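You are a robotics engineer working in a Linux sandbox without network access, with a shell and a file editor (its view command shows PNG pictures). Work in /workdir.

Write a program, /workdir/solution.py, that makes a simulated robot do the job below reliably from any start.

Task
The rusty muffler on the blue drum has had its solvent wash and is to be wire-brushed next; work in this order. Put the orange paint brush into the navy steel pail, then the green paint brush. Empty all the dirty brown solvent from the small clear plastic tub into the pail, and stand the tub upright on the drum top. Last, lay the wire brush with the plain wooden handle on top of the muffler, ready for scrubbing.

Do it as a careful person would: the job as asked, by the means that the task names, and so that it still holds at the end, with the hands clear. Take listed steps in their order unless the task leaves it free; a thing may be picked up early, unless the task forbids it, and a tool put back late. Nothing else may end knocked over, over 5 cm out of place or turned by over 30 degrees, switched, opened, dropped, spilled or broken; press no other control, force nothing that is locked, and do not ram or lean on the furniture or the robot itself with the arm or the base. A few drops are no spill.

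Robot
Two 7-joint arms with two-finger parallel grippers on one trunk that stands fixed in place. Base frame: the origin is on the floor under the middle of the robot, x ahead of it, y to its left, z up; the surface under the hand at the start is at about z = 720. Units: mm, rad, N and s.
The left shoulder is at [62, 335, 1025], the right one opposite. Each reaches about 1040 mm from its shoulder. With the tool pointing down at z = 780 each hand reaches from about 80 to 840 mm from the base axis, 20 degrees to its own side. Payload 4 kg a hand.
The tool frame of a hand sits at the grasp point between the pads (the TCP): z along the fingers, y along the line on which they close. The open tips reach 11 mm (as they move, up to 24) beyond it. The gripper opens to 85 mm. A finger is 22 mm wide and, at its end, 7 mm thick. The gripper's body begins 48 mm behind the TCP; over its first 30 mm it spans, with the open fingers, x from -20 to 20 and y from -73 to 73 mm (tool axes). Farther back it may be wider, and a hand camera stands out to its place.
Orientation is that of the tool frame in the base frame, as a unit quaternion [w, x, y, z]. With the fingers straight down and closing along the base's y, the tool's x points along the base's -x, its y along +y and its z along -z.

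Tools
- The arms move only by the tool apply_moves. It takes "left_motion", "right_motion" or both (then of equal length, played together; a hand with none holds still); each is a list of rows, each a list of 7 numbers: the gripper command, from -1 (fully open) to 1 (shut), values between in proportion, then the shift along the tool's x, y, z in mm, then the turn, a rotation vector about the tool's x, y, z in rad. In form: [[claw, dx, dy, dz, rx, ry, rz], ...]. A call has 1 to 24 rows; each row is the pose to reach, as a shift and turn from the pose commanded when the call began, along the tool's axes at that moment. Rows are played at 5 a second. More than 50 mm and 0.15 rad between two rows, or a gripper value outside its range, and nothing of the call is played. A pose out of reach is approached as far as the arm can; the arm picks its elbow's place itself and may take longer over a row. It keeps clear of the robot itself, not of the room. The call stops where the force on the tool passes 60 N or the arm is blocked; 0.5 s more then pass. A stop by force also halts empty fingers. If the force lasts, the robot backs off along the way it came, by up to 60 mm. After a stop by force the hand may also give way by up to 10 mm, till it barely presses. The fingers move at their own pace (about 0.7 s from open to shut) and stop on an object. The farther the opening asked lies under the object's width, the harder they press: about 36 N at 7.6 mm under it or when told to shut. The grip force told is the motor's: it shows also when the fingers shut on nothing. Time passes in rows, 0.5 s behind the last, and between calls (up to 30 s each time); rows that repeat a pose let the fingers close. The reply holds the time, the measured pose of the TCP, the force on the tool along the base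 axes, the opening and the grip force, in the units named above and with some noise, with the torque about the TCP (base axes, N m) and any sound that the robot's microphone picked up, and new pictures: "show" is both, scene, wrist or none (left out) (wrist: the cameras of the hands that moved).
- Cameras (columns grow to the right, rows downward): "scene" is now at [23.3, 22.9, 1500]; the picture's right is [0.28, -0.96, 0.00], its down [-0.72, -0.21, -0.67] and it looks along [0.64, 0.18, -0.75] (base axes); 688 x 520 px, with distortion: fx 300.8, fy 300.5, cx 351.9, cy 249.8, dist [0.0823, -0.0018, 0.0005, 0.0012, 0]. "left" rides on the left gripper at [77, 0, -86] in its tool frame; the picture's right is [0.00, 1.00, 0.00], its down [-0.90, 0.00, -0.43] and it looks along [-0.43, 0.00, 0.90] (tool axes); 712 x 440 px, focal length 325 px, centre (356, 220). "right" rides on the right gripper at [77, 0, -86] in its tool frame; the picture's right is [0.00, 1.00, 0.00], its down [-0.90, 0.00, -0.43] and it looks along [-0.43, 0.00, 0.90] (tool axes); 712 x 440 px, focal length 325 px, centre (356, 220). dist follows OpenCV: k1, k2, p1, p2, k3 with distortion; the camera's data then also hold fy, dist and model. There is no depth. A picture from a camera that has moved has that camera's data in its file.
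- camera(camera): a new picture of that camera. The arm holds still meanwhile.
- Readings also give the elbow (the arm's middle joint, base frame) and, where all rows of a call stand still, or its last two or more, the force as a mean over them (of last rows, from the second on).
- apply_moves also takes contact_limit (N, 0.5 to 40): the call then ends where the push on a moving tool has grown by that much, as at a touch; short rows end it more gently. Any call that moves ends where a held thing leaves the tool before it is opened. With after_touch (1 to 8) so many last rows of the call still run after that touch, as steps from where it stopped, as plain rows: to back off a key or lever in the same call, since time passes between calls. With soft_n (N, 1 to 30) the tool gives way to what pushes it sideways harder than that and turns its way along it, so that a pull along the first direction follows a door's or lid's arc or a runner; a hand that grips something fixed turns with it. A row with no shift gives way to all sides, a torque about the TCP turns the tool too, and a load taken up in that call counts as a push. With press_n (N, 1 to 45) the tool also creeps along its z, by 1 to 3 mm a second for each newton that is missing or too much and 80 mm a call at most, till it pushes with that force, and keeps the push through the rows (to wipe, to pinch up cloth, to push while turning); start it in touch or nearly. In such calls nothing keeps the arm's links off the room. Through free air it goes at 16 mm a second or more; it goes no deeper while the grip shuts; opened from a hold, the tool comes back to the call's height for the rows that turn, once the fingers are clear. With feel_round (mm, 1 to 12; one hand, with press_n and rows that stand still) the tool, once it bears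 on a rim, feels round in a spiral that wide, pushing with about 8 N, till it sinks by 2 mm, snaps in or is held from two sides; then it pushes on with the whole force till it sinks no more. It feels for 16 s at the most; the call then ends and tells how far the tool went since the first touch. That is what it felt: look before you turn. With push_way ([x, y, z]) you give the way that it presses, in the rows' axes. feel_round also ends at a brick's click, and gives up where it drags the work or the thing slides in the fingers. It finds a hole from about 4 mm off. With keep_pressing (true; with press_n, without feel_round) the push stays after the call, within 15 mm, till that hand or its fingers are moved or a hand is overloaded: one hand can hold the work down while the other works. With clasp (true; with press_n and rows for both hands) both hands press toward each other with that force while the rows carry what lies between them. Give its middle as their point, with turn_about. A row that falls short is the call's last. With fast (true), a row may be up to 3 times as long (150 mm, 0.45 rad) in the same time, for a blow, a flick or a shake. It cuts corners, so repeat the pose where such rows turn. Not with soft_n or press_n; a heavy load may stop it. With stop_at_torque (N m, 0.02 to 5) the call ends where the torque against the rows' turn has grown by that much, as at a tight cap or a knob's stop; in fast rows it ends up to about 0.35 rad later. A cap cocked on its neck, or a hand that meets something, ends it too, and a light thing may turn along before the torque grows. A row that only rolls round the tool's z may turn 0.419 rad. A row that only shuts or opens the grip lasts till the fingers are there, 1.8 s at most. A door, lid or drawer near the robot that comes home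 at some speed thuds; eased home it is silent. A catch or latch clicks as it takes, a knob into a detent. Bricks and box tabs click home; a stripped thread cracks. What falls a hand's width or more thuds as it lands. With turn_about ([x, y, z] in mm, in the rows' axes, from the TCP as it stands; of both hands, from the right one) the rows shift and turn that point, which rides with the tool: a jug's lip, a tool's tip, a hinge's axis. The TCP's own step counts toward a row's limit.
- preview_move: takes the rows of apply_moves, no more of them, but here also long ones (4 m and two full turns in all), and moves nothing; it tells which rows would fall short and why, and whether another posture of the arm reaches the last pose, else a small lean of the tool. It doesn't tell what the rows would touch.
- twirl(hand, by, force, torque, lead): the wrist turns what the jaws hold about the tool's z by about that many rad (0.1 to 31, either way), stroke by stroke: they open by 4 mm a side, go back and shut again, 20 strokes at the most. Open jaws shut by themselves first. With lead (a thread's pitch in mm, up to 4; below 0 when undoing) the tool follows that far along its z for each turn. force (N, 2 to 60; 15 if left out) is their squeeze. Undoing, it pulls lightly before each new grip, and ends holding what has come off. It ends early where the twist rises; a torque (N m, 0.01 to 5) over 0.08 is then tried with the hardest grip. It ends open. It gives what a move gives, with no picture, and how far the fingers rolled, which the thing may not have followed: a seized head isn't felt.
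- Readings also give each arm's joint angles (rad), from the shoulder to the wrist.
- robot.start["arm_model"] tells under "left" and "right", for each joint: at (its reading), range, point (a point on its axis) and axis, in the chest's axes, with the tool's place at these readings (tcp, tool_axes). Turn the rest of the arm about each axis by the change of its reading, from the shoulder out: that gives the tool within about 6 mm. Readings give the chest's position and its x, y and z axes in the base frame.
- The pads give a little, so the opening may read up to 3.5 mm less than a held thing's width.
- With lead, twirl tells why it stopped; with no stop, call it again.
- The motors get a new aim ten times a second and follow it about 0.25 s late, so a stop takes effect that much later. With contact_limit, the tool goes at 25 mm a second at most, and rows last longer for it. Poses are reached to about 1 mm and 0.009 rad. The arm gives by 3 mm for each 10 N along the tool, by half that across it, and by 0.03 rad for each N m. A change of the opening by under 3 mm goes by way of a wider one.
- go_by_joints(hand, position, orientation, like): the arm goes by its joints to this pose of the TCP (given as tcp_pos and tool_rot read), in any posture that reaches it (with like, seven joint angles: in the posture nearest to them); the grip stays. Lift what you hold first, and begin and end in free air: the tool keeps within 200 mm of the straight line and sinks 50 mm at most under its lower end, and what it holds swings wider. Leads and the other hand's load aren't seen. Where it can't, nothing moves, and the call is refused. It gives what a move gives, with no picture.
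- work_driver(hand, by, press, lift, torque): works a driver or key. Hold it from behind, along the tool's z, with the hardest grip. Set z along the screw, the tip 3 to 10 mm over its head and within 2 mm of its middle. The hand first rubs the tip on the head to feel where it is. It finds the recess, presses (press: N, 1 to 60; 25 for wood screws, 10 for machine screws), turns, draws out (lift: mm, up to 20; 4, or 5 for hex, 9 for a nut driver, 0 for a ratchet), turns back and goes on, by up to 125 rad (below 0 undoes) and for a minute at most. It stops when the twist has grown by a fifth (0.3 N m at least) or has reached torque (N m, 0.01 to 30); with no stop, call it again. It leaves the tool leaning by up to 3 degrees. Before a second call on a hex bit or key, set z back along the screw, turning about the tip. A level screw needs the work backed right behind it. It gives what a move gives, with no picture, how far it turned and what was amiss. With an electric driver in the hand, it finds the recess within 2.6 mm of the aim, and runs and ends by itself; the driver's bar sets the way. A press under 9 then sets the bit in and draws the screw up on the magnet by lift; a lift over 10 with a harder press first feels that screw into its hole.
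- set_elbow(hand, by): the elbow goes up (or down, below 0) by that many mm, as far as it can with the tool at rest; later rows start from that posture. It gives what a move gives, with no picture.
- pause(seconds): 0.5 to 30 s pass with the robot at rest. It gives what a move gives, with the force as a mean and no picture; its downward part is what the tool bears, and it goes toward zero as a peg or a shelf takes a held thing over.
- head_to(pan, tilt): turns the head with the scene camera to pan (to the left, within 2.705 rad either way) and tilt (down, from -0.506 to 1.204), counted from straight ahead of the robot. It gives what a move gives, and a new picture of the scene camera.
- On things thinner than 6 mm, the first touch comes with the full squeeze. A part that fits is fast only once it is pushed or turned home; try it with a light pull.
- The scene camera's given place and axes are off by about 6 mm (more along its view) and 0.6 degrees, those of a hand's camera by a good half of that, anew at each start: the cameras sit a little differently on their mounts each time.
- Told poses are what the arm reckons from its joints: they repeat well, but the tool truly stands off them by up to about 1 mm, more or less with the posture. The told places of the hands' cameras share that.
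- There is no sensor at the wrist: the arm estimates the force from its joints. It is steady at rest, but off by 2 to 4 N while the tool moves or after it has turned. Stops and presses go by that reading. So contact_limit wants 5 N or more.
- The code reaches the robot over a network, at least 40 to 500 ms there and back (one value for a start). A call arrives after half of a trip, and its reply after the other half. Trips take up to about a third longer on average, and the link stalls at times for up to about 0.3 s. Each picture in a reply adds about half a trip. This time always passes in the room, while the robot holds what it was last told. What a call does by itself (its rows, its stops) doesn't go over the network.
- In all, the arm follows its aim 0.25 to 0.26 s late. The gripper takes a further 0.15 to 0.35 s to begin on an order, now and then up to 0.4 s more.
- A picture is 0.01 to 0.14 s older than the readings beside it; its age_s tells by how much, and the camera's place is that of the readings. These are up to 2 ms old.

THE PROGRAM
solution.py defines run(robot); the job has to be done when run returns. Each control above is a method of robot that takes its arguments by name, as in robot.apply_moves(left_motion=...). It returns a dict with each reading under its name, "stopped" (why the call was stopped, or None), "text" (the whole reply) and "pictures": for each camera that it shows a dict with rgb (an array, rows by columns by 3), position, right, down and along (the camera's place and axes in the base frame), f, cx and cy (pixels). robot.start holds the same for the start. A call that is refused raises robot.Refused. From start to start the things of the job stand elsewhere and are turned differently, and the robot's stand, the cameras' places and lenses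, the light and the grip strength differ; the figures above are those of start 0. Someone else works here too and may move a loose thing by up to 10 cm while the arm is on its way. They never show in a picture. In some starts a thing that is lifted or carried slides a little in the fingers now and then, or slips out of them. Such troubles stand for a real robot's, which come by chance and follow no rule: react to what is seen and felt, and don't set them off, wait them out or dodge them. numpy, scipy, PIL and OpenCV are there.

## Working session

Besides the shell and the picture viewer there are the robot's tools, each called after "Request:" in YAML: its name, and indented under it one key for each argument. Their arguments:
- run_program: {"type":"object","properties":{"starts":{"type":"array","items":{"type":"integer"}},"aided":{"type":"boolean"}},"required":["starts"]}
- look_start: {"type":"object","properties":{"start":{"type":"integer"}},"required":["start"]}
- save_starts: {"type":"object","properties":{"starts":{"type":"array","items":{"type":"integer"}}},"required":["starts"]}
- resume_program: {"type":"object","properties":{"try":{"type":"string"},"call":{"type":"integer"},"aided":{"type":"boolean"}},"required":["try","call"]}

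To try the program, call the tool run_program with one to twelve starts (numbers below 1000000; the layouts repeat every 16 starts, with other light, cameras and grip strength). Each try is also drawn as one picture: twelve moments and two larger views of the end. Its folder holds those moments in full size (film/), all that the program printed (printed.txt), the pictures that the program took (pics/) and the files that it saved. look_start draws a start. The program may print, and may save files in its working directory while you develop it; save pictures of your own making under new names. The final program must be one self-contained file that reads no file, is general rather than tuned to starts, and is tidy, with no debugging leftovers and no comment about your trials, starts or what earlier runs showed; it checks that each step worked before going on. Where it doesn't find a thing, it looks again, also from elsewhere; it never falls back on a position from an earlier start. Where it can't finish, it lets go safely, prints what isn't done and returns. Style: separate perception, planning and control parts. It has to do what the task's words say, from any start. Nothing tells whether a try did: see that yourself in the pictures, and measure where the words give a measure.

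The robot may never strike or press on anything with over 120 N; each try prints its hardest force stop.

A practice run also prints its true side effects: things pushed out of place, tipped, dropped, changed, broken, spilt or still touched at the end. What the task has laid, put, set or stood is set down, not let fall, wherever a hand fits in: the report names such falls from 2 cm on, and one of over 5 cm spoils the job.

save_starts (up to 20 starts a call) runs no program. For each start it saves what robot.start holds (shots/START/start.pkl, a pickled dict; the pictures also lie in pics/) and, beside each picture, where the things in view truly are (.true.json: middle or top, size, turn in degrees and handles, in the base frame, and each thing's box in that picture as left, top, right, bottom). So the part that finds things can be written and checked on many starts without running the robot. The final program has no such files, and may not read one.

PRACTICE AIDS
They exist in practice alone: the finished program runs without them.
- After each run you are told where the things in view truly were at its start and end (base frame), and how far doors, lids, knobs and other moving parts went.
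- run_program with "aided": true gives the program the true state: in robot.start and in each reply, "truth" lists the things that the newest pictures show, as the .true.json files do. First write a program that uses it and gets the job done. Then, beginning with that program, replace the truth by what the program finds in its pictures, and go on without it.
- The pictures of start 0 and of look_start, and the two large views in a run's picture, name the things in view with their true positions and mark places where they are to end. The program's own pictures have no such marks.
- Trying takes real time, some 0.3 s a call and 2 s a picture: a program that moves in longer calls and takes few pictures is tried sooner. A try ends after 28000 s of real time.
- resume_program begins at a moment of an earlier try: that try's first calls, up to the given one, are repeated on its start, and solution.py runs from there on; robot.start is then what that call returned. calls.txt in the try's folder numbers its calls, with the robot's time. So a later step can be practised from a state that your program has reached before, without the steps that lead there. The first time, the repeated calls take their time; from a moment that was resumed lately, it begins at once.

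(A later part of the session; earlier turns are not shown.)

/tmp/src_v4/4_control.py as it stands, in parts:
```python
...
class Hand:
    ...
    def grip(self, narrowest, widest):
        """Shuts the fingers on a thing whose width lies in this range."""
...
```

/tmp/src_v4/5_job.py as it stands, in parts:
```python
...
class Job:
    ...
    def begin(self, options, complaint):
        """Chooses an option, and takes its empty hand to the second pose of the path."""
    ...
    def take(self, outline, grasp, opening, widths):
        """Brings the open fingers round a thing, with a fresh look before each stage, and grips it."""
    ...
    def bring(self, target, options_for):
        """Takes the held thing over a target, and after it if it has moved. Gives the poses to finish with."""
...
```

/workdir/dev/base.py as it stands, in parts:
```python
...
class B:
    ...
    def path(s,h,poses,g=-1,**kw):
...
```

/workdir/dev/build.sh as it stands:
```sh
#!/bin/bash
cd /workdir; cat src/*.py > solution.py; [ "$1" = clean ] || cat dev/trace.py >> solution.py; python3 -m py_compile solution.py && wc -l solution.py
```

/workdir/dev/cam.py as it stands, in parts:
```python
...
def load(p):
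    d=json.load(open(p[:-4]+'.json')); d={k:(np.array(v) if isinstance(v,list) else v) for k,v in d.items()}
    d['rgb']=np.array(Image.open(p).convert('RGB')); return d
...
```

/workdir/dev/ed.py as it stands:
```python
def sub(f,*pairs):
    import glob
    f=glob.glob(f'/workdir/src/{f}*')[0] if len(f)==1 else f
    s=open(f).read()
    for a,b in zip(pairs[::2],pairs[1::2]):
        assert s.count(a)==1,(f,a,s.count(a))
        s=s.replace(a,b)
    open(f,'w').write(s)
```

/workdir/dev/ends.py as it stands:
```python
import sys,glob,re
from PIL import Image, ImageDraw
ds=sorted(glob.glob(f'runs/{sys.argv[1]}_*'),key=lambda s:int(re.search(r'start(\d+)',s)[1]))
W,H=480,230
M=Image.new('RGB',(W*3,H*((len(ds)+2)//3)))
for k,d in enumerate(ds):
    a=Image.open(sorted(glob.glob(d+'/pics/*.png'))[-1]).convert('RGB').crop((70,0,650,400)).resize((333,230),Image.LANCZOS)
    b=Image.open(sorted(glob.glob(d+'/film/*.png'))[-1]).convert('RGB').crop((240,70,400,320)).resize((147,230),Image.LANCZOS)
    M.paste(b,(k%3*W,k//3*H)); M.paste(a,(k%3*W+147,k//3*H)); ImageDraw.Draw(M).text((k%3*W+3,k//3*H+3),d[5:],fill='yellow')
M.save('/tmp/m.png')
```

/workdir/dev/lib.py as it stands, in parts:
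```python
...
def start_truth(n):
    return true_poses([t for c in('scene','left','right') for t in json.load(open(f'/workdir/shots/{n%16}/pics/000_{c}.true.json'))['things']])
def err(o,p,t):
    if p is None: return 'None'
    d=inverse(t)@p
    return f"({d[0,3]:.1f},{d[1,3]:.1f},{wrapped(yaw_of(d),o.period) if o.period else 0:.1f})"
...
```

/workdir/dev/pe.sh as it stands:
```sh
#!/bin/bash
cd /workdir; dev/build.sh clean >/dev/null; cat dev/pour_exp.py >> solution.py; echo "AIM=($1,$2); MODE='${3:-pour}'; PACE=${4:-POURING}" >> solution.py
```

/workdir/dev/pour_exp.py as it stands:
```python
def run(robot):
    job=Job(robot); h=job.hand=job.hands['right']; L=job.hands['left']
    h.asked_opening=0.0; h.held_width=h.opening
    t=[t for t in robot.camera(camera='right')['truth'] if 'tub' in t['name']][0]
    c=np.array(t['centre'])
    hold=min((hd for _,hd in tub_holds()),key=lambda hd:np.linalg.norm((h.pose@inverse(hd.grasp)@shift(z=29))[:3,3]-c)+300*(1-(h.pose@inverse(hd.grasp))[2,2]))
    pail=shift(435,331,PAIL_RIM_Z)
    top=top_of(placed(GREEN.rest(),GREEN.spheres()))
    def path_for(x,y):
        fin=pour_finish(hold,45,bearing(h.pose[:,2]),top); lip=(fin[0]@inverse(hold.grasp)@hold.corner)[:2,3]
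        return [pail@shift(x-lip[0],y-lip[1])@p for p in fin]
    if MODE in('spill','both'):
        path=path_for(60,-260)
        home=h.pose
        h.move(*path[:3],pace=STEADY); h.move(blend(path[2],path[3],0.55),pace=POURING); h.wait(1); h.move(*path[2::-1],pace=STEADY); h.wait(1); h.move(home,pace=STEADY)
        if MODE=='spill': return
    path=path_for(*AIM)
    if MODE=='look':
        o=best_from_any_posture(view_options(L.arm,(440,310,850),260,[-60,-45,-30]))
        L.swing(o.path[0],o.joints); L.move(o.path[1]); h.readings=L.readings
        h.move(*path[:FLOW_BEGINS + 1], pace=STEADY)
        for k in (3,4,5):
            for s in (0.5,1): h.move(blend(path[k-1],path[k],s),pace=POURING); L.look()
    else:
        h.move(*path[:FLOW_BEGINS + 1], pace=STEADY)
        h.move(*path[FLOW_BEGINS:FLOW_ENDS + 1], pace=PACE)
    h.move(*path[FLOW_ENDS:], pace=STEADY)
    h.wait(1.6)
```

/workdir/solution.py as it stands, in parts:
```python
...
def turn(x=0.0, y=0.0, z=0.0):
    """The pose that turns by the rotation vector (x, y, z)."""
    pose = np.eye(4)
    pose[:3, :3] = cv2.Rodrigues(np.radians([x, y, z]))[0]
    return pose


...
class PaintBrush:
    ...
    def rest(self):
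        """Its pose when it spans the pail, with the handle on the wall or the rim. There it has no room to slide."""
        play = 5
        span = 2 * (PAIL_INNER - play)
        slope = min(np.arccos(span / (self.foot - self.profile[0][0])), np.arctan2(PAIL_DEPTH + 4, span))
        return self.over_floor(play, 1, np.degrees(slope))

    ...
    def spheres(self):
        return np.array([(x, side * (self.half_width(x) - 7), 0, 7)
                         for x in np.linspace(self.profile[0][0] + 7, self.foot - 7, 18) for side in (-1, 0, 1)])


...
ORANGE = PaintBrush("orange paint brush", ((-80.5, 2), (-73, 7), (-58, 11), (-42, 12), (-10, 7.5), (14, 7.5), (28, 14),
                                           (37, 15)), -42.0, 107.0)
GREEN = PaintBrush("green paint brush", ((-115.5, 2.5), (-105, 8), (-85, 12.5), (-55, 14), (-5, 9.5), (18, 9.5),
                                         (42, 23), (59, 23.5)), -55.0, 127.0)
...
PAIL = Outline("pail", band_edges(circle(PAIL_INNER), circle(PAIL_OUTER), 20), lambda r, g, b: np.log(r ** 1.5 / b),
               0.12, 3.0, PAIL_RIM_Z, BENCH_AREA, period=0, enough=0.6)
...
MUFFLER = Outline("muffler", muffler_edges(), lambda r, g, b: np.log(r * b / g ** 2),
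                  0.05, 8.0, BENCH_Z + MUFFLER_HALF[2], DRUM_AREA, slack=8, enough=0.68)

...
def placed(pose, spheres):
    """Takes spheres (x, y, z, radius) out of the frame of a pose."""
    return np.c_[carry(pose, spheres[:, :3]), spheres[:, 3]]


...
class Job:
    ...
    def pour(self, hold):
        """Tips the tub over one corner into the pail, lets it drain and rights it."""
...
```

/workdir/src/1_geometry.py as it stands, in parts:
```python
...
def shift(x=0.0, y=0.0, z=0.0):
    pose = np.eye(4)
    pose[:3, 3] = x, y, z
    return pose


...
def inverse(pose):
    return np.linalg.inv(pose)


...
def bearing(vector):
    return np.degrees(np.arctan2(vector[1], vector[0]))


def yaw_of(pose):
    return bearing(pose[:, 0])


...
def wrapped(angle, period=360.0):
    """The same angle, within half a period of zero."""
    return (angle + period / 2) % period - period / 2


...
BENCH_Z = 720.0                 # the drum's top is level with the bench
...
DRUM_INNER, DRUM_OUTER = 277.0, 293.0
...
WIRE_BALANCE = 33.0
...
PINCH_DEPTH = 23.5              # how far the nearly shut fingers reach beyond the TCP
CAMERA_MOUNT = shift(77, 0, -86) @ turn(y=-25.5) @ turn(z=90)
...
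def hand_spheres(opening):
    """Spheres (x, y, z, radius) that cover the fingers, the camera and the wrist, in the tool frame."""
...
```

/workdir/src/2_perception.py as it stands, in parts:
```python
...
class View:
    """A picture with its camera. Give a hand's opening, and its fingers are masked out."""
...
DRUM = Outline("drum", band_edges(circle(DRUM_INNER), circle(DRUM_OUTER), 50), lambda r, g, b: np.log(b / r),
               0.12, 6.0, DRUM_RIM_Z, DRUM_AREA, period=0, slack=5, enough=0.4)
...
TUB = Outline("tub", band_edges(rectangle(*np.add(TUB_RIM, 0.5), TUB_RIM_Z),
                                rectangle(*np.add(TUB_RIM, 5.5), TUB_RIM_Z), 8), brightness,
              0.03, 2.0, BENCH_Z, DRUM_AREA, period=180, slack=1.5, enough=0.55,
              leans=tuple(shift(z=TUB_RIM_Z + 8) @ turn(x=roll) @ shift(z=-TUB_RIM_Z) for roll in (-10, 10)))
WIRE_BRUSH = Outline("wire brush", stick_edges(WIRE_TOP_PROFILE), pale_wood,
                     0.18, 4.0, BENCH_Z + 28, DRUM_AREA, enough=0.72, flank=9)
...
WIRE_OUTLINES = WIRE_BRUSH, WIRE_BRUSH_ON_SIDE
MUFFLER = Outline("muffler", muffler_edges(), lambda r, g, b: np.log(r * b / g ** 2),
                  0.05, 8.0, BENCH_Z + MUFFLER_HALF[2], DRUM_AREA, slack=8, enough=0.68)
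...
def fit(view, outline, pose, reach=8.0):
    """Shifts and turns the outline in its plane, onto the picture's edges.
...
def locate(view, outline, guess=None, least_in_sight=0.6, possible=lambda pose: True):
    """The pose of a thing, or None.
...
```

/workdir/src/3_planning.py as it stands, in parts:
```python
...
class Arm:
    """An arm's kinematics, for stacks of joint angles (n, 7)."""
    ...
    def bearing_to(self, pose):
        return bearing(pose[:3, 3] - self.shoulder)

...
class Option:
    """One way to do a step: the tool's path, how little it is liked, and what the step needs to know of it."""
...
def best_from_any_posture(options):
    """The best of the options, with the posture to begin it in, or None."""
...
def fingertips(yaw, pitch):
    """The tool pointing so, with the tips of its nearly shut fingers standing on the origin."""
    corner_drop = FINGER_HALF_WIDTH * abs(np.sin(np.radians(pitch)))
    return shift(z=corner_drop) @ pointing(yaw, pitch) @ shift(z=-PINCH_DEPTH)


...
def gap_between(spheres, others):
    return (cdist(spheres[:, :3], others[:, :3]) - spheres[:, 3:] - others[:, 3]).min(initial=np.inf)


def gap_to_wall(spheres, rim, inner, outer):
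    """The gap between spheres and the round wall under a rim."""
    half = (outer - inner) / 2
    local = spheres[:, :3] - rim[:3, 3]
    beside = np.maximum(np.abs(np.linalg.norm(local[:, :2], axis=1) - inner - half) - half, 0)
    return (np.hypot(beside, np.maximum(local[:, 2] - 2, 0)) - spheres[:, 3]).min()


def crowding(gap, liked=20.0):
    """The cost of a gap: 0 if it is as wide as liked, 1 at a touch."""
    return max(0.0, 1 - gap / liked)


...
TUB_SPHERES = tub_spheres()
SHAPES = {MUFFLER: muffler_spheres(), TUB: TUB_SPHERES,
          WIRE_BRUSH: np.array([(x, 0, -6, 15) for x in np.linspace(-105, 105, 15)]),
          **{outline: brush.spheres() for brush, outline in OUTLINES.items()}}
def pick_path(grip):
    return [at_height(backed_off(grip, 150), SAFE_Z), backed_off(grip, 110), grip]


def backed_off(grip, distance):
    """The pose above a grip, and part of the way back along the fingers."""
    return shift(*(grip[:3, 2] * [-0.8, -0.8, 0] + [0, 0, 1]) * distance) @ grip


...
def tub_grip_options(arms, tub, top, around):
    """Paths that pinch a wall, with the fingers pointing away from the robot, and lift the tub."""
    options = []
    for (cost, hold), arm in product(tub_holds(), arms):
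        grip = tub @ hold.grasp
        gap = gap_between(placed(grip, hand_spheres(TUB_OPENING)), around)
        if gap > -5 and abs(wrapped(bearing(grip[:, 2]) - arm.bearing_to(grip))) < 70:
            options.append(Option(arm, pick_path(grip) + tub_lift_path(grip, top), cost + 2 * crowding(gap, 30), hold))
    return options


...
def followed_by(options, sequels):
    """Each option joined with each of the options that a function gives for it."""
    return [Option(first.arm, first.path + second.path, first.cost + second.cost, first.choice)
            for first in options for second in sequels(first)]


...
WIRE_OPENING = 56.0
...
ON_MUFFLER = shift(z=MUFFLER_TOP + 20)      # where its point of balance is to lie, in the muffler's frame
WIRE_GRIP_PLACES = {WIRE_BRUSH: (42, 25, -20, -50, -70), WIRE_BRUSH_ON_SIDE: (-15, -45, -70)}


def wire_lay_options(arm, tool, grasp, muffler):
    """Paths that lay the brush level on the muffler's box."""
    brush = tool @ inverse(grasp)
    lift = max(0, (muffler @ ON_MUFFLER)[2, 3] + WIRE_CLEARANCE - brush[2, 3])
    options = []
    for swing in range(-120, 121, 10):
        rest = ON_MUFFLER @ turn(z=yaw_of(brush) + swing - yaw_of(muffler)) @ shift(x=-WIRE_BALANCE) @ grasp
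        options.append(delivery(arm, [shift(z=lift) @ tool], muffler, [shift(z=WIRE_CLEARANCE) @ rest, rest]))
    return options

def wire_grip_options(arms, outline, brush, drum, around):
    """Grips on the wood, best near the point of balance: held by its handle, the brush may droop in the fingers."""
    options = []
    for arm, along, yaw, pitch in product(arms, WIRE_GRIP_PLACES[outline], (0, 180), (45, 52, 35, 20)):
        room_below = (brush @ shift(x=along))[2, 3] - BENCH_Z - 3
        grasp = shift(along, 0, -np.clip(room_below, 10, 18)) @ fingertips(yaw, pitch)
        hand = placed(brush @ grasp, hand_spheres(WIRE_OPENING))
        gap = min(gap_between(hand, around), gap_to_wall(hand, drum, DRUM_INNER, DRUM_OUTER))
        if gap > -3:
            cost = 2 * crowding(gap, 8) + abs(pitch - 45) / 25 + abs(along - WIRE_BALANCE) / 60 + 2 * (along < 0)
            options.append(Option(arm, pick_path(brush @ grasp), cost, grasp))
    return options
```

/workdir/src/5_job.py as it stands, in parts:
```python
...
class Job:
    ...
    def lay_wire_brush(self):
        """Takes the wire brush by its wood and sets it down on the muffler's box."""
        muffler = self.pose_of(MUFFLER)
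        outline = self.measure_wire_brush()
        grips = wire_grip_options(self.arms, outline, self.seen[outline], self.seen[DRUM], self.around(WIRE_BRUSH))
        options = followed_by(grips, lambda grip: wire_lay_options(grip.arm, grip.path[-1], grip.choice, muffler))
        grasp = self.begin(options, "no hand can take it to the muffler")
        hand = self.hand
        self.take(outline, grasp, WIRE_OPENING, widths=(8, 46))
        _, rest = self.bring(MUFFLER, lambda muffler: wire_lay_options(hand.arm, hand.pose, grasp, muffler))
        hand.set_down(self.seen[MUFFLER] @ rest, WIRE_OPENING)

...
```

View /tmp/m.png

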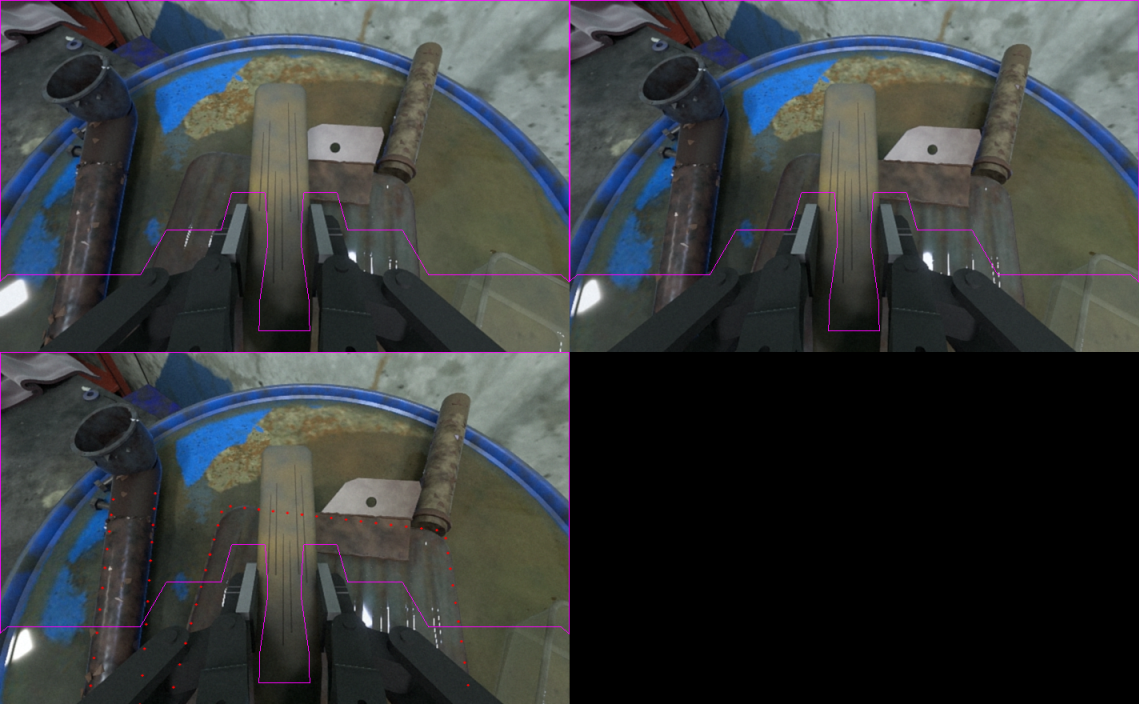

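```bash
cd /workdir/dev; cat > t43.py <<'E'
from lib import *
from dataclasses import replace
for run in sorted(glob.glob('/workdir/runs/04[0458]_*')+glob.glob('/workdir/runs/039_*')):
    n=int(run.split('start')[1]); M=start_truth(n)[MUFFLER]; out=[]; on=False
    for f in sorted(glob.glob(run+'/pics/*.png'))[-7:-1]:
        v=View(load(f)); t=v.told@inverse(CAMERA_MOUNT)
        if 'scene' not in f and np.linalg.norm(t[:2,3]-M[:2,3])<110 and t[2,3]<900: on=True; continue
        if on and n!=5008:
            if 'scene' not in f: v=View(load(f),opening=85)
            p=locate(v,MUFFLER,M,0.25); g,a,c=fit(v,MUFFLER,M); out.append(f"{f[-9:-4]}{err(MUFFLER,p,M)}{a:.2f},{c:.2f}")
    if out: print(n,*out)
E
python3 t43.py | paste - -
```

```text
120 _left(-2.2,30.5,-2.2)0.26,0.15 scene(-14.2,3.0,-2.7)1.00,0.78	4000 _left(-0.9,18.2,-2.1)0.38,0.31 _left(-3.3,18.3,-2.8)0.37,0.30
5011 _leftNone0.35,0.22 _leftNone0.35,0.22	6005 _left(0.4,33.7,-2.0)0.32,0.17 _left(0.5,33.7,-1.9)0.32,0.17 right(-3.1,7.6,-2.2)0.97,0.71
6021 _left(-2.6,24.6,-1.4)0.38,0.29 scene(-6.3,1.5,-3.3)1.00,0.75	
```

```bash
cd /workdir/dev; cat > t44.py <<'E'
from lib import *
from dataclasses import replace
import collections
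R=collections.defaultdict(list)
for run in sorted(glob.glob('/workdir/runs/04[0458]_*')+glob.glob('/workdir/runs/039_*')):
    n=int(run.split('start')[1]); M=start_truth(n)[MUFFLER]
    if n in(5008,2010): continue
    for f in sorted(glob.glob(run+'/pics/*.png'))[-10:]:
        v=View(load(f)); t=v.told@inverse(CAMERA_MOUNT); d=np.linalg.norm(t[:2,3]-M[:2,3])
        kind='head' if 'scene' in f else 'held' if d<110 and t[2,3]<900 else 'parked' if d>600 and 'left' in f else 'over' if t[2,3]>950 and d<400 else None
        if not kind: continue
        v=View(load(f),opening={'head':None,'held':25}.get(kind,85))
        for fl in (0,20,35,50):
            p,a,c=fit(v,replace(MUFFLER,flank=fl),M); e=inverse(M)@p
            if a>(0.7 if kind=='over' else 0.25): R[kind,fl].append((e[0,3],e[1,3],100*c/a))
for k in sorted(R): a=np.array(R[k]); print(k,len(a),'mean',a.mean(0),'sd',a.std(0),'low',np.percentile(a[:,2],[0,10]))
E
python3 t44.py
```

```text
('head', 0) 2 mean [-10.2   2.3  76.4] sd [3.9 0.7 1.8] low [74.5 74.9]
('head', 20) 2 mean [-5.9  1.6 72.7] sd [4.  0.6 1.8] low [70.9 71.3]
('head', 35) 2 mean [ 1.7  0.6 61.4] sd [3.9 0.6 1.4] low [60.  60.3]
('head', 50) 2 mean [ 9.5 -0.5 55.9] sd [4.8 1.3 2.3] low [53.6 54.1]
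('held', 0) 61 mean [ 4.7  3.6 71.5] sd [3.9 3.1 7.7] low [51.2 61.4]
('held', 20) 61 mean [-0.4  0.6 73.9] sd [3.5 3.3 4.2] low [60.5 68.4]
('held', 35) 61 mean [ 1.  -2.7 54.2] sd [4.6 3.9 6.4] low [34.7 47.6]
('held', 50) 61 mean [ 1.5 -2.7 45.5] sd [5.5 3.9 6.5] low [31.  38.1]
('over', 0) 114 mean [ 0.1  2.2 79.3] sd [2.9 2.9 5.7] low [62.9 71.2]
('over', 20) 114 mean [-0.   1.4 82.7] sd [3.2 2.9 4.3] low [72.4 77.4]
('over', 35) 114 mean [-0.4  1.1 76.8] sd [3.3 3.  4.9] low [63.7 70.3]
('over', 50) 114 mean [ 2.2  2.2 63.8] sd [3.7 3.3 7.2] low [49.  54.8]
('parked', 0) 8 mean [ 9.1  1.1 65.6] sd [ 9.9 15.1 11. ] low [54.3 54.3]
('parked', 20) 8 mean [ 1.2  9.2 79.6] sd [2.8 5.4 2. ] low [75.  77.5]
('parked', 35) 8 mean [-2.1  0.3 78.1] sd [4.  5.9 4.8] low [67.7 73.2]
('parked', 50) 8 mean [-8.3 -8.4 81.9] sd [5.3 6.7 4.3] low [76.5 76.6]
```

```bash
cd /workdir; python3 - <<'E'
import sys; sys.path.insert(0,'dev')
from ed import sub
sub('2',"slack=8, enough=0.68)","slack=8, enough=0.66, flank=20)")
s=open('dev/pour_exp.py').read()
a=s.index("    top=top_of")
open('dev/pour_new.py','w').write(s[:a]+'''    job.seen[PAIL]=pail
    for b,hd in ((ORANGE,72),(GREEN,-15)): job.in_pail[b]=placed(turn(z=hd)@b.rest(),b.spheres())
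    job.watch=lambda o: pail
    job.pour(hold)
''')
E
(cd dev; python3 t43.py | paste - -; OMP_NUM_THREADS=1 python3 t41.py >/dev/null); dev/build.sh clean; cp solution.py /tmp/clean_v5.py; cat dev/pour_new.py >> solution.py
```

```text
120 _left(-0.7,13.3,-3.7)0.33,0.25 scene(-10.0,2.1,-2.5)1.00,0.75	4000 _left(7.3,1.1,-3.3)0.38,0.30 _left(3.9,1.0,-3.7)0.37,0.30
5011 _left(-1.4,10.8,-4.0)0.39,0.32 _left(-0.9,10.4,-3.8)0.39,0.32	6005 _left(-0.2,15.6,-3.6)0.38,0.30 _left(0.2,15.1,-3.2)0.38,0.31 right(-3.3,7.7,-1.6)0.97,0.76
6021 _left(1.5,6.6,-2.9)0.37,0.30 scene(-1.9,1.0,-3.0)1.00,0.71	
1575 solution.py
```

View /tmp/m.png

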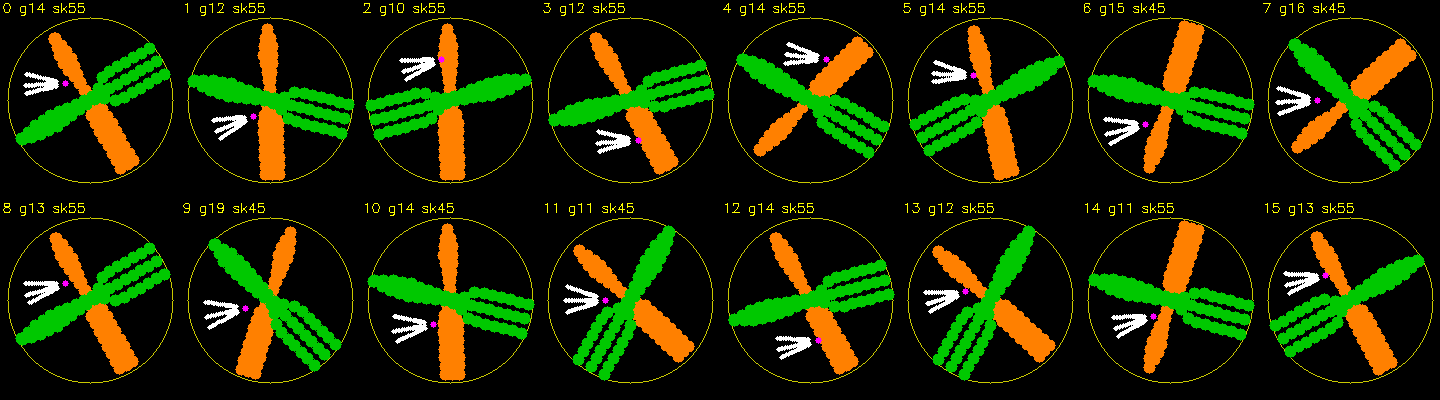

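Request:
resume_program:
  try: "051_start6022"
  call: 99
  aided: true

```text
start 6022: the program ran to its end; ended at 284 s after 10 calls; force stops 0; side effects: spilled 14 ml or g; tub is still touched; something was spilt; picture: runs/056_start6022/film.png
truly, at the start (base frame, mm): orange paint brush middle [550.0, 67.0, 726.0], turned 78.0 degrees; navy steel pail middle [435.0, 330.0, 795.0], turned -118.0 degrees; green paint brush middle [453.0, -78.0, 726.0], turned -86.0 degrees; clear plastic tub middle [926.0, -115.0, 749.0], turned -89.0 degrees; wooden wire brush middle [757.0, -110.0, 738.0], turned 62.0 degrees; rusty muffler middle [919.0, 136.0, 767.0], turned -66.0 degrees
truly, at the end (base frame, mm): orange paint brush middle [432.0, 331.0, 753.0], turned 73.0 degrees; navy steel pail middle [435.0, 331.0, 795.0], turned -118.0 degrees; green paint brush middle [430.0, 330.0, 804.0], turned -14.0 degrees; clear plastic tub middle [423.0, 209.0, 959.0], turned -21.0 degrees; wooden wire brush middle [757.0, -110.0, 738.0], turned 62.0 degrees; rusty muffler middle [919.0, 136.0, 767.0], turned -66.0 degrees
```

```bash
cd /workdir; dev/build.sh clean
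```

```text
1575 solution.py
```

Request:
run_program:
  starts: [7008,7009,7010,7011,7012,7013,7014,7015,7016,7017,7018,7019]

```text
start 7008: the program ran to its end; ended at 390 s after 150 calls; force stops 0; side effects: none; picture: runs/057_start7008/film.png
truly, at the start (base frame, mm): orange paint brush middle [550.0, -14.0, 726.0], turned -90.0 degrees; navy steel pail middle [411.0, 376.0, 795.0], turned -142.0 degrees; green paint brush middle [414.0, -25.0, 726.0], turned -126.0 degrees; clear plastic tub middle [926.0, -114.0, 749.0], turned -89.0 degrees; wooden wire brush middle [757.0, -110.0, 738.0], turned 62.0 degrees; rusty muffler middle [919.0, 136.0, 767.0], turned -66.0 degrees
truly, at the end (base frame, mm): orange paint brush middle [412.0, 377.0, 753.0], turned -60.0 degrees; navy steel pail middle [411.0, 376.0, 795.0], turned -142.0 degrees; green paint brush middle [405.0, 374.0, 804.0], turned 15.0 degrees; clear plastic tub middle [934.0, -93.0, 749.0], turned -88.0 degrees; wooden wire brush middle [894.0, 77.0, 804.0], turned 24.0 degrees; rusty muffler middle [919.0, 136.0, 767.0], turned -66.0 degrees; dirty old bolt middle [908.0, 338.0, 727.0], turned -70.0 degrees; dirty old bolt middle [938.0, 367.0, 727.0], turned -8.0 degrees
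Trying again: the green paint brush isn't where it was.
Done.

start 7009: the program ran to its end; ended at 338 s after 137 calls; force stops 0; side effects: none; picture: runs/057_start7009/film.png
truly, at the start (base frame, mm): orange paint brush middle [473.0, -37.0, 726.0], turned -82.0 degrees; navy steel pail middle [347.0, 379.0, 795.0], turned 13.0 degrees; green paint brush middle [400.0, -22.0, 726.0], turned -90.0 degrees; clear plastic tub middle [876.0, -115.0, 749.0], turned -89.0 degrees; wooden wire brush middle [707.0, -110.0, 738.0], turned 62.0 degrees; rusty muffler middle [869.0, 136.0, 767.0], turned -66.0 degrees
truly, at the end (base frame, mm): orange paint brush middle [347.0, 379.0, 753.0], turned -90.0 degrees; navy steel pail middle [347.0, 379.0, 795.0], turned 13.0 degrees; green paint brush middle [341.0, 379.0, 804.0], turned -14.0 degrees; clear plastic tub middle [897.0, -107.0, 749.0], turned -89.0 degrees; wooden wire brush middle [846.0, 71.0, 804.0], turned 33.0 degrees; rusty muffler middle [869.0, 136.0, 767.0], turned -66.0 degrees; dirty old bolt middle [858.0, 338.0, 727.0], turned -70.0 degrees
Done.

start 7010: the program ran to its end; ended at 344 s after 138 calls; force stops 0; side effects: none; picture: runs/057_start7010/film.png
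truly, at the start (base frame, mm): orange paint brush middle [507.0, -112.0, 726.0], turned 107.0 degrees; navy steel pail middle [372.0, 306.0, 795.0], turned 171.0 degrees; green paint brush middle [340.0, -88.0, 726.0], turned -81.0 degrees; clear plastic tub middle [876.0, -165.0, 749.0], turned -89.0 degrees; wooden wire brush middle [707.0, -160.0, 738.0], turned 62.0 degrees; rusty muffler middle [869.0, 86.0, 767.0], turned -66.0 degrees
truly, at the end (base frame, mm): orange paint brush middle [368.0, 306.0, 753.0], turned -90.0 degrees; navy steel pail middle [369.0, 306.0, 795.0], turned 171.0 degrees; green paint brush middle [375.0, 307.0, 804.0], turned -166.0 degrees; clear plastic tub middle [896.0, -154.0, 749.0], turned -88.0 degrees; wooden wire brush middle [849.0, 19.0, 804.0], turned 44.0 degrees; rusty muffler middle [869.0, 86.0, 767.0], turned -66.0 degrees; dirty old bolt middle [858.0, 288.0, 727.0], turned -70.0 degrees
Done.

start 7011: the program ran to its end; ended at 383 s after 171 calls; force stops 0; side effects: none; picture: runs/057_start7011/film.png
truly, at the start (base frame, mm): orange paint brush middle [500.0, 36.0, 726.0], turned -90.0 degrees; navy steel pail middle [412.0, 428.0, 795.0], turned 163.0 degrees; green paint brush middle [348.0, -10.0, 726.0], turned -137.0 degrees; clear plastic tub middle [876.0, -65.0, 749.0], turned -89.0 degrees; wooden wire brush middle [707.0, -60.0, 738.0], turned 62.0 degrees; rusty muffler middle [869.0, 186.0, 767.0], turned -66.0 degrees
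truly, at the end (base frame, mm): orange paint brush middle [411.0, 429.0, 751.0], turned -62.0 degrees; navy steel pail middle [412.0, 428.0, 795.0], turned 163.0 degrees; green paint brush middle [407.0, 427.0, 804.0], turned 16.0 degrees; clear plastic tub middle [877.0, -43.0, 749.0], turned -88.0 degrees; wooden wire brush middle [845.0, 122.0, 804.0], turned 33.0 degrees; rusty muffler middle [869.0, 186.0, 767.0], turned -66.0 degrees; dirty old bolt middle [858.0, 388.0, 727.0], turned -70.0 degrees
Trying again: it slipped out of the fingers.
Done.

start 7012: the program ran to its end; ended at 346 s after 138 calls; force stops 0; side effects: none; picture: runs/057_start7012/film.png
truly, at the start (base frame, mm): orange paint brush middle [476.0, 82.0, 726.0], turned -93.0 degrees; navy steel pail middle [376.0, 344.0, 795.0], turned 104.0 degrees; green paint brush middle [352.0, -29.0, 726.0], turned -104.0 degrees; clear plastic tub middle [876.0, -65.0, 749.0], turned -89.0 degrees; wooden wire brush middle [707.0, -60.0, 738.0], turned 62.0 degrees; rusty muffler middle [869.0, 186.0, 767.0], turned -66.0 degrees
truly, at the end (base frame, mm): orange paint brush middle [376.0, 344.0, 753.0], turned -45.0 degrees; navy steel pail middle [376.0, 344.0, 795.0], turned 104.0 degrees; green paint brush middle [372.0, 340.0, 804.0], turned 29.0 degrees; clear plastic tub middle [900.0, -53.0, 749.0], turned -88.0 degrees; wooden wire brush middle [845.0, 125.0, 804.0], turned 33.0 degrees; rusty muffler middle [869.0, 186.0, 767.0], turned -66.0 degrees; dirty old bolt middle [858.0, 388.0, 727.0], turned -70.0 degrees
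Done.

start 7013: the program ran to its end; ended at 381 s after 158 calls; force stops 0; side effects: none; picture: runs/057_start7013/film.png
truly, at the start (base frame, mm): orange paint brush middle [517.0, -15.0, 726.0], turned -107.0 degrees; navy steel pail middle [466.0, 328.0, 795.0], turned -33.0 degrees; green paint brush middle [416.0, -83.0, 726.0], turned -99.0 degrees; clear plastic tub middle [926.0, -115.0, 749.0], turned -89.0 degrees; wooden wire brush middle [757.0, -110.0, 738.0], turned 62.0 degrees; rusty muffler middle [919.0, 136.0, 767.0], turned -66.0 degrees
truly, at the end (base frame, mm): orange paint brush middle [468.0, 330.0, 752.0], turned -76.0 degrees; navy steel pail middle [466.0, 328.0, 795.0], turned -33.0 degrees; green paint brush middle [470.0, 331.0, 804.0], turned -150.0 degrees; clear plastic tub middle [935.0, -89.0, 749.0], turned -89.0 degrees; wooden wire brush middle [895.0, 74.0, 804.0], turned 33.0 degrees; rusty muffler middle [919.0, 136.0, 767.0], turned -66.0 degrees
Trying again: it slipped out of the fingers.
Done.

start 7014: the program ran to its end; ended at 511 s after 235 calls; force stops 0; side effects: wire brush was dropped, not set down; wooden wire brush was let fall 7 cm into its place; picture: runs/057_start7014/film.png
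truly, at the start (base frame, mm): orange paint brush middle [550.0, 67.0, 726.0], turned 78.0 degrees; navy steel pail middle [435.0, 330.0, 795.0], turned -118.0 degrees; green paint brush middle [453.0, -78.0, 726.0], turned -86.0 degrees; clear plastic tub middle [926.0, -115.0, 749.0], turned -89.0 degrees; wooden wire brush middle [757.0, -110.0, 738.0], turned 62.0 degrees; rusty muffler middle [919.0, 136.0, 767.0], turned -66.0 degrees
truly, at the end (base frame, mm): orange paint brush middle [432.0, 331.0, 753.0], turned 73.0 degrees; navy steel pail middle [435.0, 330.0, 795.0], turned -118.0 degrees; green paint brush middle [430.0, 330.0, 804.0], turned -15.0 degrees; clear plastic tub middle [947.0, -104.0, 749.0], turned -88.0 degrees; wooden wire brush middle [784.0, -121.0, 738.0], turned 90.0 degrees; rusty muffler middle [919.0, 136.0, 767.0], turned -66.0 degrees; dirty old bolt middle [908.0, 338.0, 727.0], turned -70.0 degrees; dirty old bolt middle [938.0, 367.0, 727.0], turned -8.0 degrees
Trying again: it slipped out of the fingers.
Trying again: no hand can take it to the muffler.
Trying again: no hand can take it to the muffler.
Trying again: no hand can take it to the muffler.
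Trying again: no hand can take it to the muffler.
Trying again: no hand can take it to the muffler.
Trying again: no hand can take it to the muffler.
Trying again: no hand can take it to the muffler.
Stopped: no hand can take it to the muffler. Not done: lay the wire brush on the muffler.

start 7015: the program ran to its end; ended at 344 s after 139 calls; force stops 0; side effects: none; picture: runs/057_start7015/film.png
truly, at the start (base frame, mm): orange paint brush middle [312.0, -40.0, 726.0], turned 90.0 degrees; navy steel pail middle [383.0, 301.0, 795.0], turned -80.0 degrees; green paint brush middle [451.0, -60.0, 726.0], turned 71.0 degrees; clear plastic tub middle [876.0, -114.0, 749.0], turned -89.0 degrees; wooden wire brush middle [707.0, -110.0, 738.0], turned 62.0 degrees; rusty muffler middle [869.0, 136.0, 767.0], turned -66.0 degrees
truly, at the end (base frame, mm): orange paint brush middle [380.0, 304.0, 753.0], turned 42.0 degrees; navy steel pail middle [383.0, 301.0, 795.0], turned -80.0 degrees; green paint brush middle [379.0, 304.0, 804.0], turned -45.0 degrees; clear plastic tub middle [885.0, -94.0, 749.0], turned -88.0 degrees; wooden wire brush middle [847.0, 72.0, 804.0], turned 33.0 degrees; rusty muffler middle [869.0, 136.0, 767.0], turned -66.0 degrees; dirty old bolt middle [858.0, 338.0, 727.0], turned -70.0 degrees
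Done.

start 7016: the program ran to its end; ended at 456 s after 179 calls; force stops 0; side effects: none; picture: runs/057_start7016/film.png
truly, at the start (base frame, mm): orange paint brush middle [516.0, 45.0, 726.0], turned -94.0 degrees; navy steel pail middle [413.0, 348.0, 795.0], turned -75.0 degrees; green paint brush middle [400.0, -21.0, 726.0], turned -90.0 degrees; clear plastic tub middle [876.0, -114.0, 749.0], turned -89.0 degrees; wooden wire brush middle [707.0, -110.0, 738.0], turned 62.0 degrees; rusty muffler middle [869.0, 136.0, 767.0], turned -66.0 degrees
truly, at the end (base frame, mm): orange paint brush middle [415.0, 349.0, 753.0], turned -60.0 degrees; navy steel pail middle [413.0, 348.0, 795.0], turned -75.0 degrees; green paint brush middle [408.0, 346.0, 804.0], turned 15.0 degrees; clear plastic tub middle [897.0, -106.0, 749.0], turned -88.0 degrees; wooden wire brush middle [844.0, 73.0, 804.0], turned 33.0 degrees; rusty muffler middle [869.0, 136.0, 767.0], turned -65.0 degrees; dirty old bolt middle [858.0, 338.0, 727.0], turned -70.0 degrees
Trying again: it slipped out of the fingers.
Trying again: it slipped out of the fingers.
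Done.

start 7017: the program ran to its end; ended at 366 s after 140 calls; force stops 0; side effects: none; picture: runs/057_start7017/film.png
truly, at the start (base frame, mm): orange paint brush middle [523.0, -56.0, 726.0], turned 74.0 degrees; navy steel pail middle [418.0, 276.0, 795.0], turned -105.0 degrees; green paint brush middle [395.0, -72.0, 726.0], turned -101.0 degrees; clear plastic tub middle [926.0, -115.0, 749.0], turned -89.0 degrees; wooden wire brush middle [757.0, -110.0, 738.0], turned 62.0 degrees; rusty muffler middle [919.0, 136.0, 767.0], turned -66.0 degrees
truly, at the end (base frame, mm): orange paint brush middle [420.0, 275.0, 754.0], turned -108.0 degrees; navy steel pail middle [418.0, 275.0, 795.0], turned -105.0 degrees; green paint brush middle [413.0, 278.0, 804.0], turned -30.0 degrees; clear plastic tub middle [945.0, -105.0, 749.0], turned -88.0 degrees; wooden wire brush middle [894.0, 74.0, 804.0], turned 33.0 degrees; rusty muffler middle [919.0, 136.0, 767.0], turned -66.0 degrees
Done.

start 7018: the program ran to its end; ended at 367 s after 138 calls; force stops 0; side effects: none; picture: runs/057_start7018/film.png
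truly, at the start (base frame, mm): orange paint brush middle [550.0, -14.0, 726.0], turned -90.0 degrees; navy steel pail middle [448.0, 253.0, 795.0], turned 94.0 degrees; green paint brush middle [415.0, -74.0, 726.0], turned -124.0 degrees; clear plastic tub middle [926.0, -114.0, 749.0], turned -89.0 degrees; wooden wire brush middle [757.0, -110.0, 738.0], turned 62.0 degrees; rusty muffler middle [919.0, 136.0, 767.0], turned -66.0 degrees
truly, at the end (base frame, mm): orange paint brush middle [445.0, 255.0, 752.0], turned -88.0 degrees; navy steel pail middle [448.0, 253.0, 795.0], turned 94.0 degrees; green paint brush middle [453.0, 253.0, 804.0], turned -165.0 degrees; clear plastic tub middle [946.0, -104.0, 749.0], turned -88.0 degrees; wooden wire brush middle [891.0, 78.0, 804.0], turned 23.0 degrees; rusty muffler middle [919.0, 136.0, 767.0], turned -66.0 degrees; dirty old bolt middle [908.0, 338.0, 727.0], turned -70.0 degrees; dirty old bolt middle [938.0, 367.0, 727.0], turned -8.0 degrees
Done.

start 7019: the program ran to its end; ended at 357 s after 154 calls; force stops 0; side effects: none; picture: runs/057_start7019/film.png
truly, at the start (base frame, mm): orange paint brush middle [500.0, -14.0, 726.0], turned -90.0 degrees; navy steel pail middle [347.0, 184.0, 795.0], turned 94.0 degrees; green paint brush middle [350.0, -36.0, 726.0], turned -21.0 degrees; clear plastic tub middle [876.0, -115.0, 749.0], turned -89.0 degrees; wooden wire brush middle [707.0, -110.0, 738.0], turned 62.0 degrees; rusty muffler middle [869.0, 136.0, 767.0], turned -66.0 degrees
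truly, at the end (base frame, mm): orange paint brush middle [347.0, 184.0, 753.0], turned -30.0 degrees; navy steel pail middle [347.0, 184.0, 795.0], turned 94.0 degrees; green paint brush middle [350.0, 189.0, 804.0], turned -106.0 degrees; clear plastic tub middle [897.0, -104.0, 749.0], turned -88.0 degrees; wooden wire brush middle [848.0, 73.0, 803.0], turned 34.0 degrees; rusty muffler middle [869.0, 136.0, 767.0], turned -66.0 degrees; dirty old bolt middle [858.0, 338.0, 727.0], turned -70.0 degrees
Trying again: it slipped out of the fingers.
Done.
```

```bash
cd /workdir && python3 dev/ends.py 057
```

```text
(no output)
```

View /tmp/m.png

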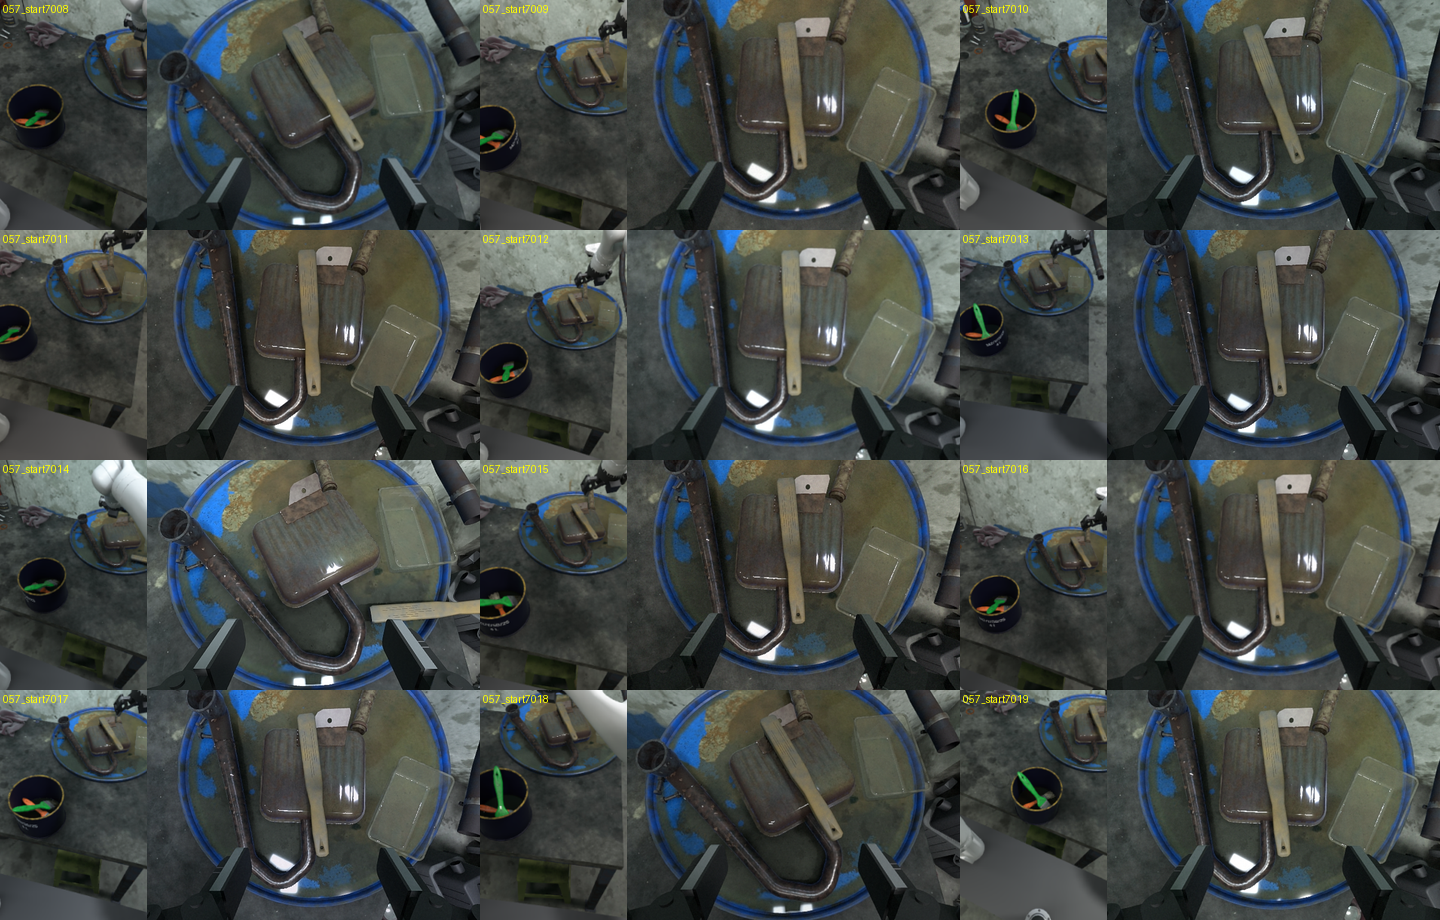

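```bash
cd /workdir; cp -r src /tmp/src_v5; python3 - <<'E'
import sys; sys.path.insert(0,'dev')
from ed import sub
s=open('src/3_planning.py').read()
a=s.index('def wire_grip_options(')
s=s[:a]+'''def wire_grip_options(arms, outline, brush, drum, around):
    """Grips on the wood, best near the point of balance: held by its handle, the brush may droop in the fingers."""
    least_room = min(0, gap_between(placed(brush, SHAPES[WIRE_BRUSH]), around))
    options = []
    for along, yaw, pitch, skew in product(WIRE_GRIP_PLACES[outline], (0, 180), (45, 52, 35, 20), WIRE_SKEWS):
        room_below = (brush @ shift(x=along))[2, 3] - BENCH_Z - 3
        grasp = shift(along, 0, -np.clip(room_below, 10, 18)) @ fingertips(yaw, pitch)
        turned = shift(x=grasp[0, 3]) @ turn(z=skew) @ shift(x=-grasp[0, 3])
        hold = WireHold(turned @ grasp, grasp, WIRE_OPENING + 0.6 * abs(skew))
        hand = placed(brush @ hold.approach, hand_spheres(hold.opening))
        gap = min(gap_between(hand, around), gap_to_wall(hand, drum, DRUM_INNER, DRUM_OUTER))
        if gap > -3 and gap_between(placed(brush @ turned, SHAPES[WIRE_BRUSH]), around) > least_room - 3:
            cost = (2 * crowding(gap, 8) + abs(pitch - 45) / 25 + abs(skew) / 6
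                    + abs(along - WIRE_BALANCE) / 60 + 2 * (along < 0))
            options += [Option(arm, pick_path(brush @ hold.approach), cost, hold) for arm in arms
                        if points_away(arm, brush @ hold.approach)]
    return options


'''
open('src/3_planning.py','w').write(s)
sub('3','''WIRE_BRUSH_ON_SIDE: (-15, -45, -70)}
''','''WIRE_BRUSH_ON_SIDE: (-15, -45, -70)}
WIRE_SKEWS = (0, -13, 13, -26, 26)


@dataclass
class WireHold:
    """A way to hold the wire brush. Where the fingers come aslant, they turn it into line as they shut."""
    approach: np.ndarray        # the grasp before they shut
    grasp: np.ndarray           # and after
    opening: float
''',
'''def backed_off(grip, distance):''','''def points_away(arm, grip):
    """Whether the fingers point away from the arm's shoulder, as they must to reach far."""
    return abs(wrapped(bearing(grip[:, 2]) - arm.bearing_to(grip))) < 70


def backed_off(grip, distance):''',
'''        if gap > -5 and abs(wrapped(bearing(grip[:, 2]) - arm.bearing_to(grip))) < 70:''','''        if gap > -5 and points_away(arm, grip):''')
sub('5','''        options = followed_by(grips, lambda grip: wire_lay_options(grip.arm, grip.path[-1], grip.choice, muffler))
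        grasp = self.begin(options, "no hand can take it to the muffler")
        hand = self.hand
        self.take(outline, grasp, WIRE_OPENING, widths=(8, 46))
        _, rest = self.bring(MUFFLER, lambda muffler: wire_lay_options(hand.arm, hand.pose, grasp, muffler))
''','''        options = followed_by(grips, lambda grip: wire_lay_options(grip.arm, grip.path[-1], grip.choice.grasp, muffler))
        hold = self.begin(options, "no hand can take it to the muffler")
        hand = self.hand
        self.take(outline, hold.approach, hold.opening, widths=(8, 46))
        _, rest = self.bring(MUFFLER, lambda muffler: wire_lay_options(hand.arm, hand.pose, hold.grasp, muffler))
''')
E
awk 'length>120' src/*.py; cd dev; cat > t45.py <<'E'
from lib import *
from multiprocessing import Pool
def one(a):
    n,o,dx,dy=a; o=WIRE_OUTLINES[o]
    st=pickle.load(open(f'/workdir/shots/{n}/start.pkl','rb')); arms=[Arm(st,s) for s in('left','right')]; T=start_truth(n)
    around=np.vstack([placed(T[MUFFLER],SHAPES[MUFFLER]),placed(shift(18,11)@T[TUB],TUB_SPHERES)]); c=(T[WIRE_BRUSH]@shift(33))[:3,3]; row=[]; tm=0
    for yaw in (0,20,40,62,75,90,105,120,140):
        b=shift(c[0]+dx,c[1]+dy,748)@turn(z=yaw)@shift(-33)
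        if o is not WIRE_BRUSH: b=b@turn(y=6)
        if gap_between(placed(b,SHAPES[WIRE_BRUSH]),around)<-6: row.append('.'); continue
        t=time.process_time(); g=wire_grip_options(arms,o,b,T[DRUM],around)
        x=best_from_any_posture(followed_by(g,lambda k:wire_lay_options(k.arm,k.path[-1],k.choice.grasp,T[MUFFLER]))); tm=max(tm,time.process_time()-t)
        row.append('NO' if x is None else f"{x.arm.side[0]}{(x.choice.grasp@shift(z=PINCH_DEPTH))[0,3]:.0f}/{wrapped(yaw_of(x.choice.approach)-yaw_of(x.choice.grasp)):.0f}")
    return f"{a} "+' '.join(row)+f' {tm:.0f}s'
A=[(n,o,dx,dy) for n in(5,1) for o in(0,1) for dx,dy in((0,0),(12,-7),(40,-20),(-35,10))]
with Pool(2) as p: print(*p.map(one,A),sep='\n')
E
OMP_NUM_THREADS=1 timeout 570 python3 t45.py
```

```text
(5, 0, 0, 0) l25/0 l42/0 r42/0 r42/0 r25/0 l42/13 l42/0 l42/0 . 9s
(5, 0, 12, -7) . . r42/0 r42/0 r42/0 l42/13 l42/0 l42/0 . 3s
(5, 0, 40, -20) . . . r42/0 r25/0 r25/-13 l42/0 l42/0 . 2s
(5, 0, -35, 10) l25/0 l25/0 r25/0 r25/0 r25/0 l42/0 l25/0 l25/0 l42/0 9s
(5, 1, 0, 0) l-45/0 l-45/0 r-15/0 r-15/0 r-45/0 r-15/-13 l-15/0 l-45/0 . 5s
(5, 1, 12, -7) l-45/0 l-45/0 r-15/0 r-15/0 r-45/0 r-15/-13 l-15/0 l-15/0 . 5s
(5, 1, 40, -20) . . . r-45/0 r-45/0 r-15/-13 NO NO . 1s
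(5, 1, -35, 10) l-15/0 l-15/0 r-15/0 r-15/0 r-15/0 l-15/0 l-15/0 l-15/0 l-15/0 6s
(1, 0, 0, 0) l25/0 l42/0 r42/0 r42/0 r42/0 l42/0 l42/0 l25/0 . 10s
(1, 0, 12, -7) . . r42/0 r42/0 r42/0 l42/0 l42/0 l42/0 . 5s
(1, 0, 40, -20) . . . r42/0 r25/0 l42/13 l42/0 l42/0 . 2s
(1, 0, -35, 10) l25/0 l25/0 r25/0 r25/0 r25/0 r25/0 l25/0 l25/0 r42/0 10s
(1, 1, 0, 0) l-45/0 l-45/0 r-15/0 r-15/0 r-45/0 l-15/0 l-45/0 l-45/0 . 6s
(1, 1, 12, -7) l-45/0 l-45/0 r-15/0 r-15/0 r-45/0 l-15/0 l-15/0 l-15/0 . 6s
(1, 1, 40, -20) . . . r-45/0 r-45/0 r-15/-13 r-15/-26 NO . 1s
(1, 1, -35, 10) l-15/0 l-15/0 r-15/0 r-15/0 r-15/0 l-45/0 l-15/0 l-15/0 l-45/0 6s
```

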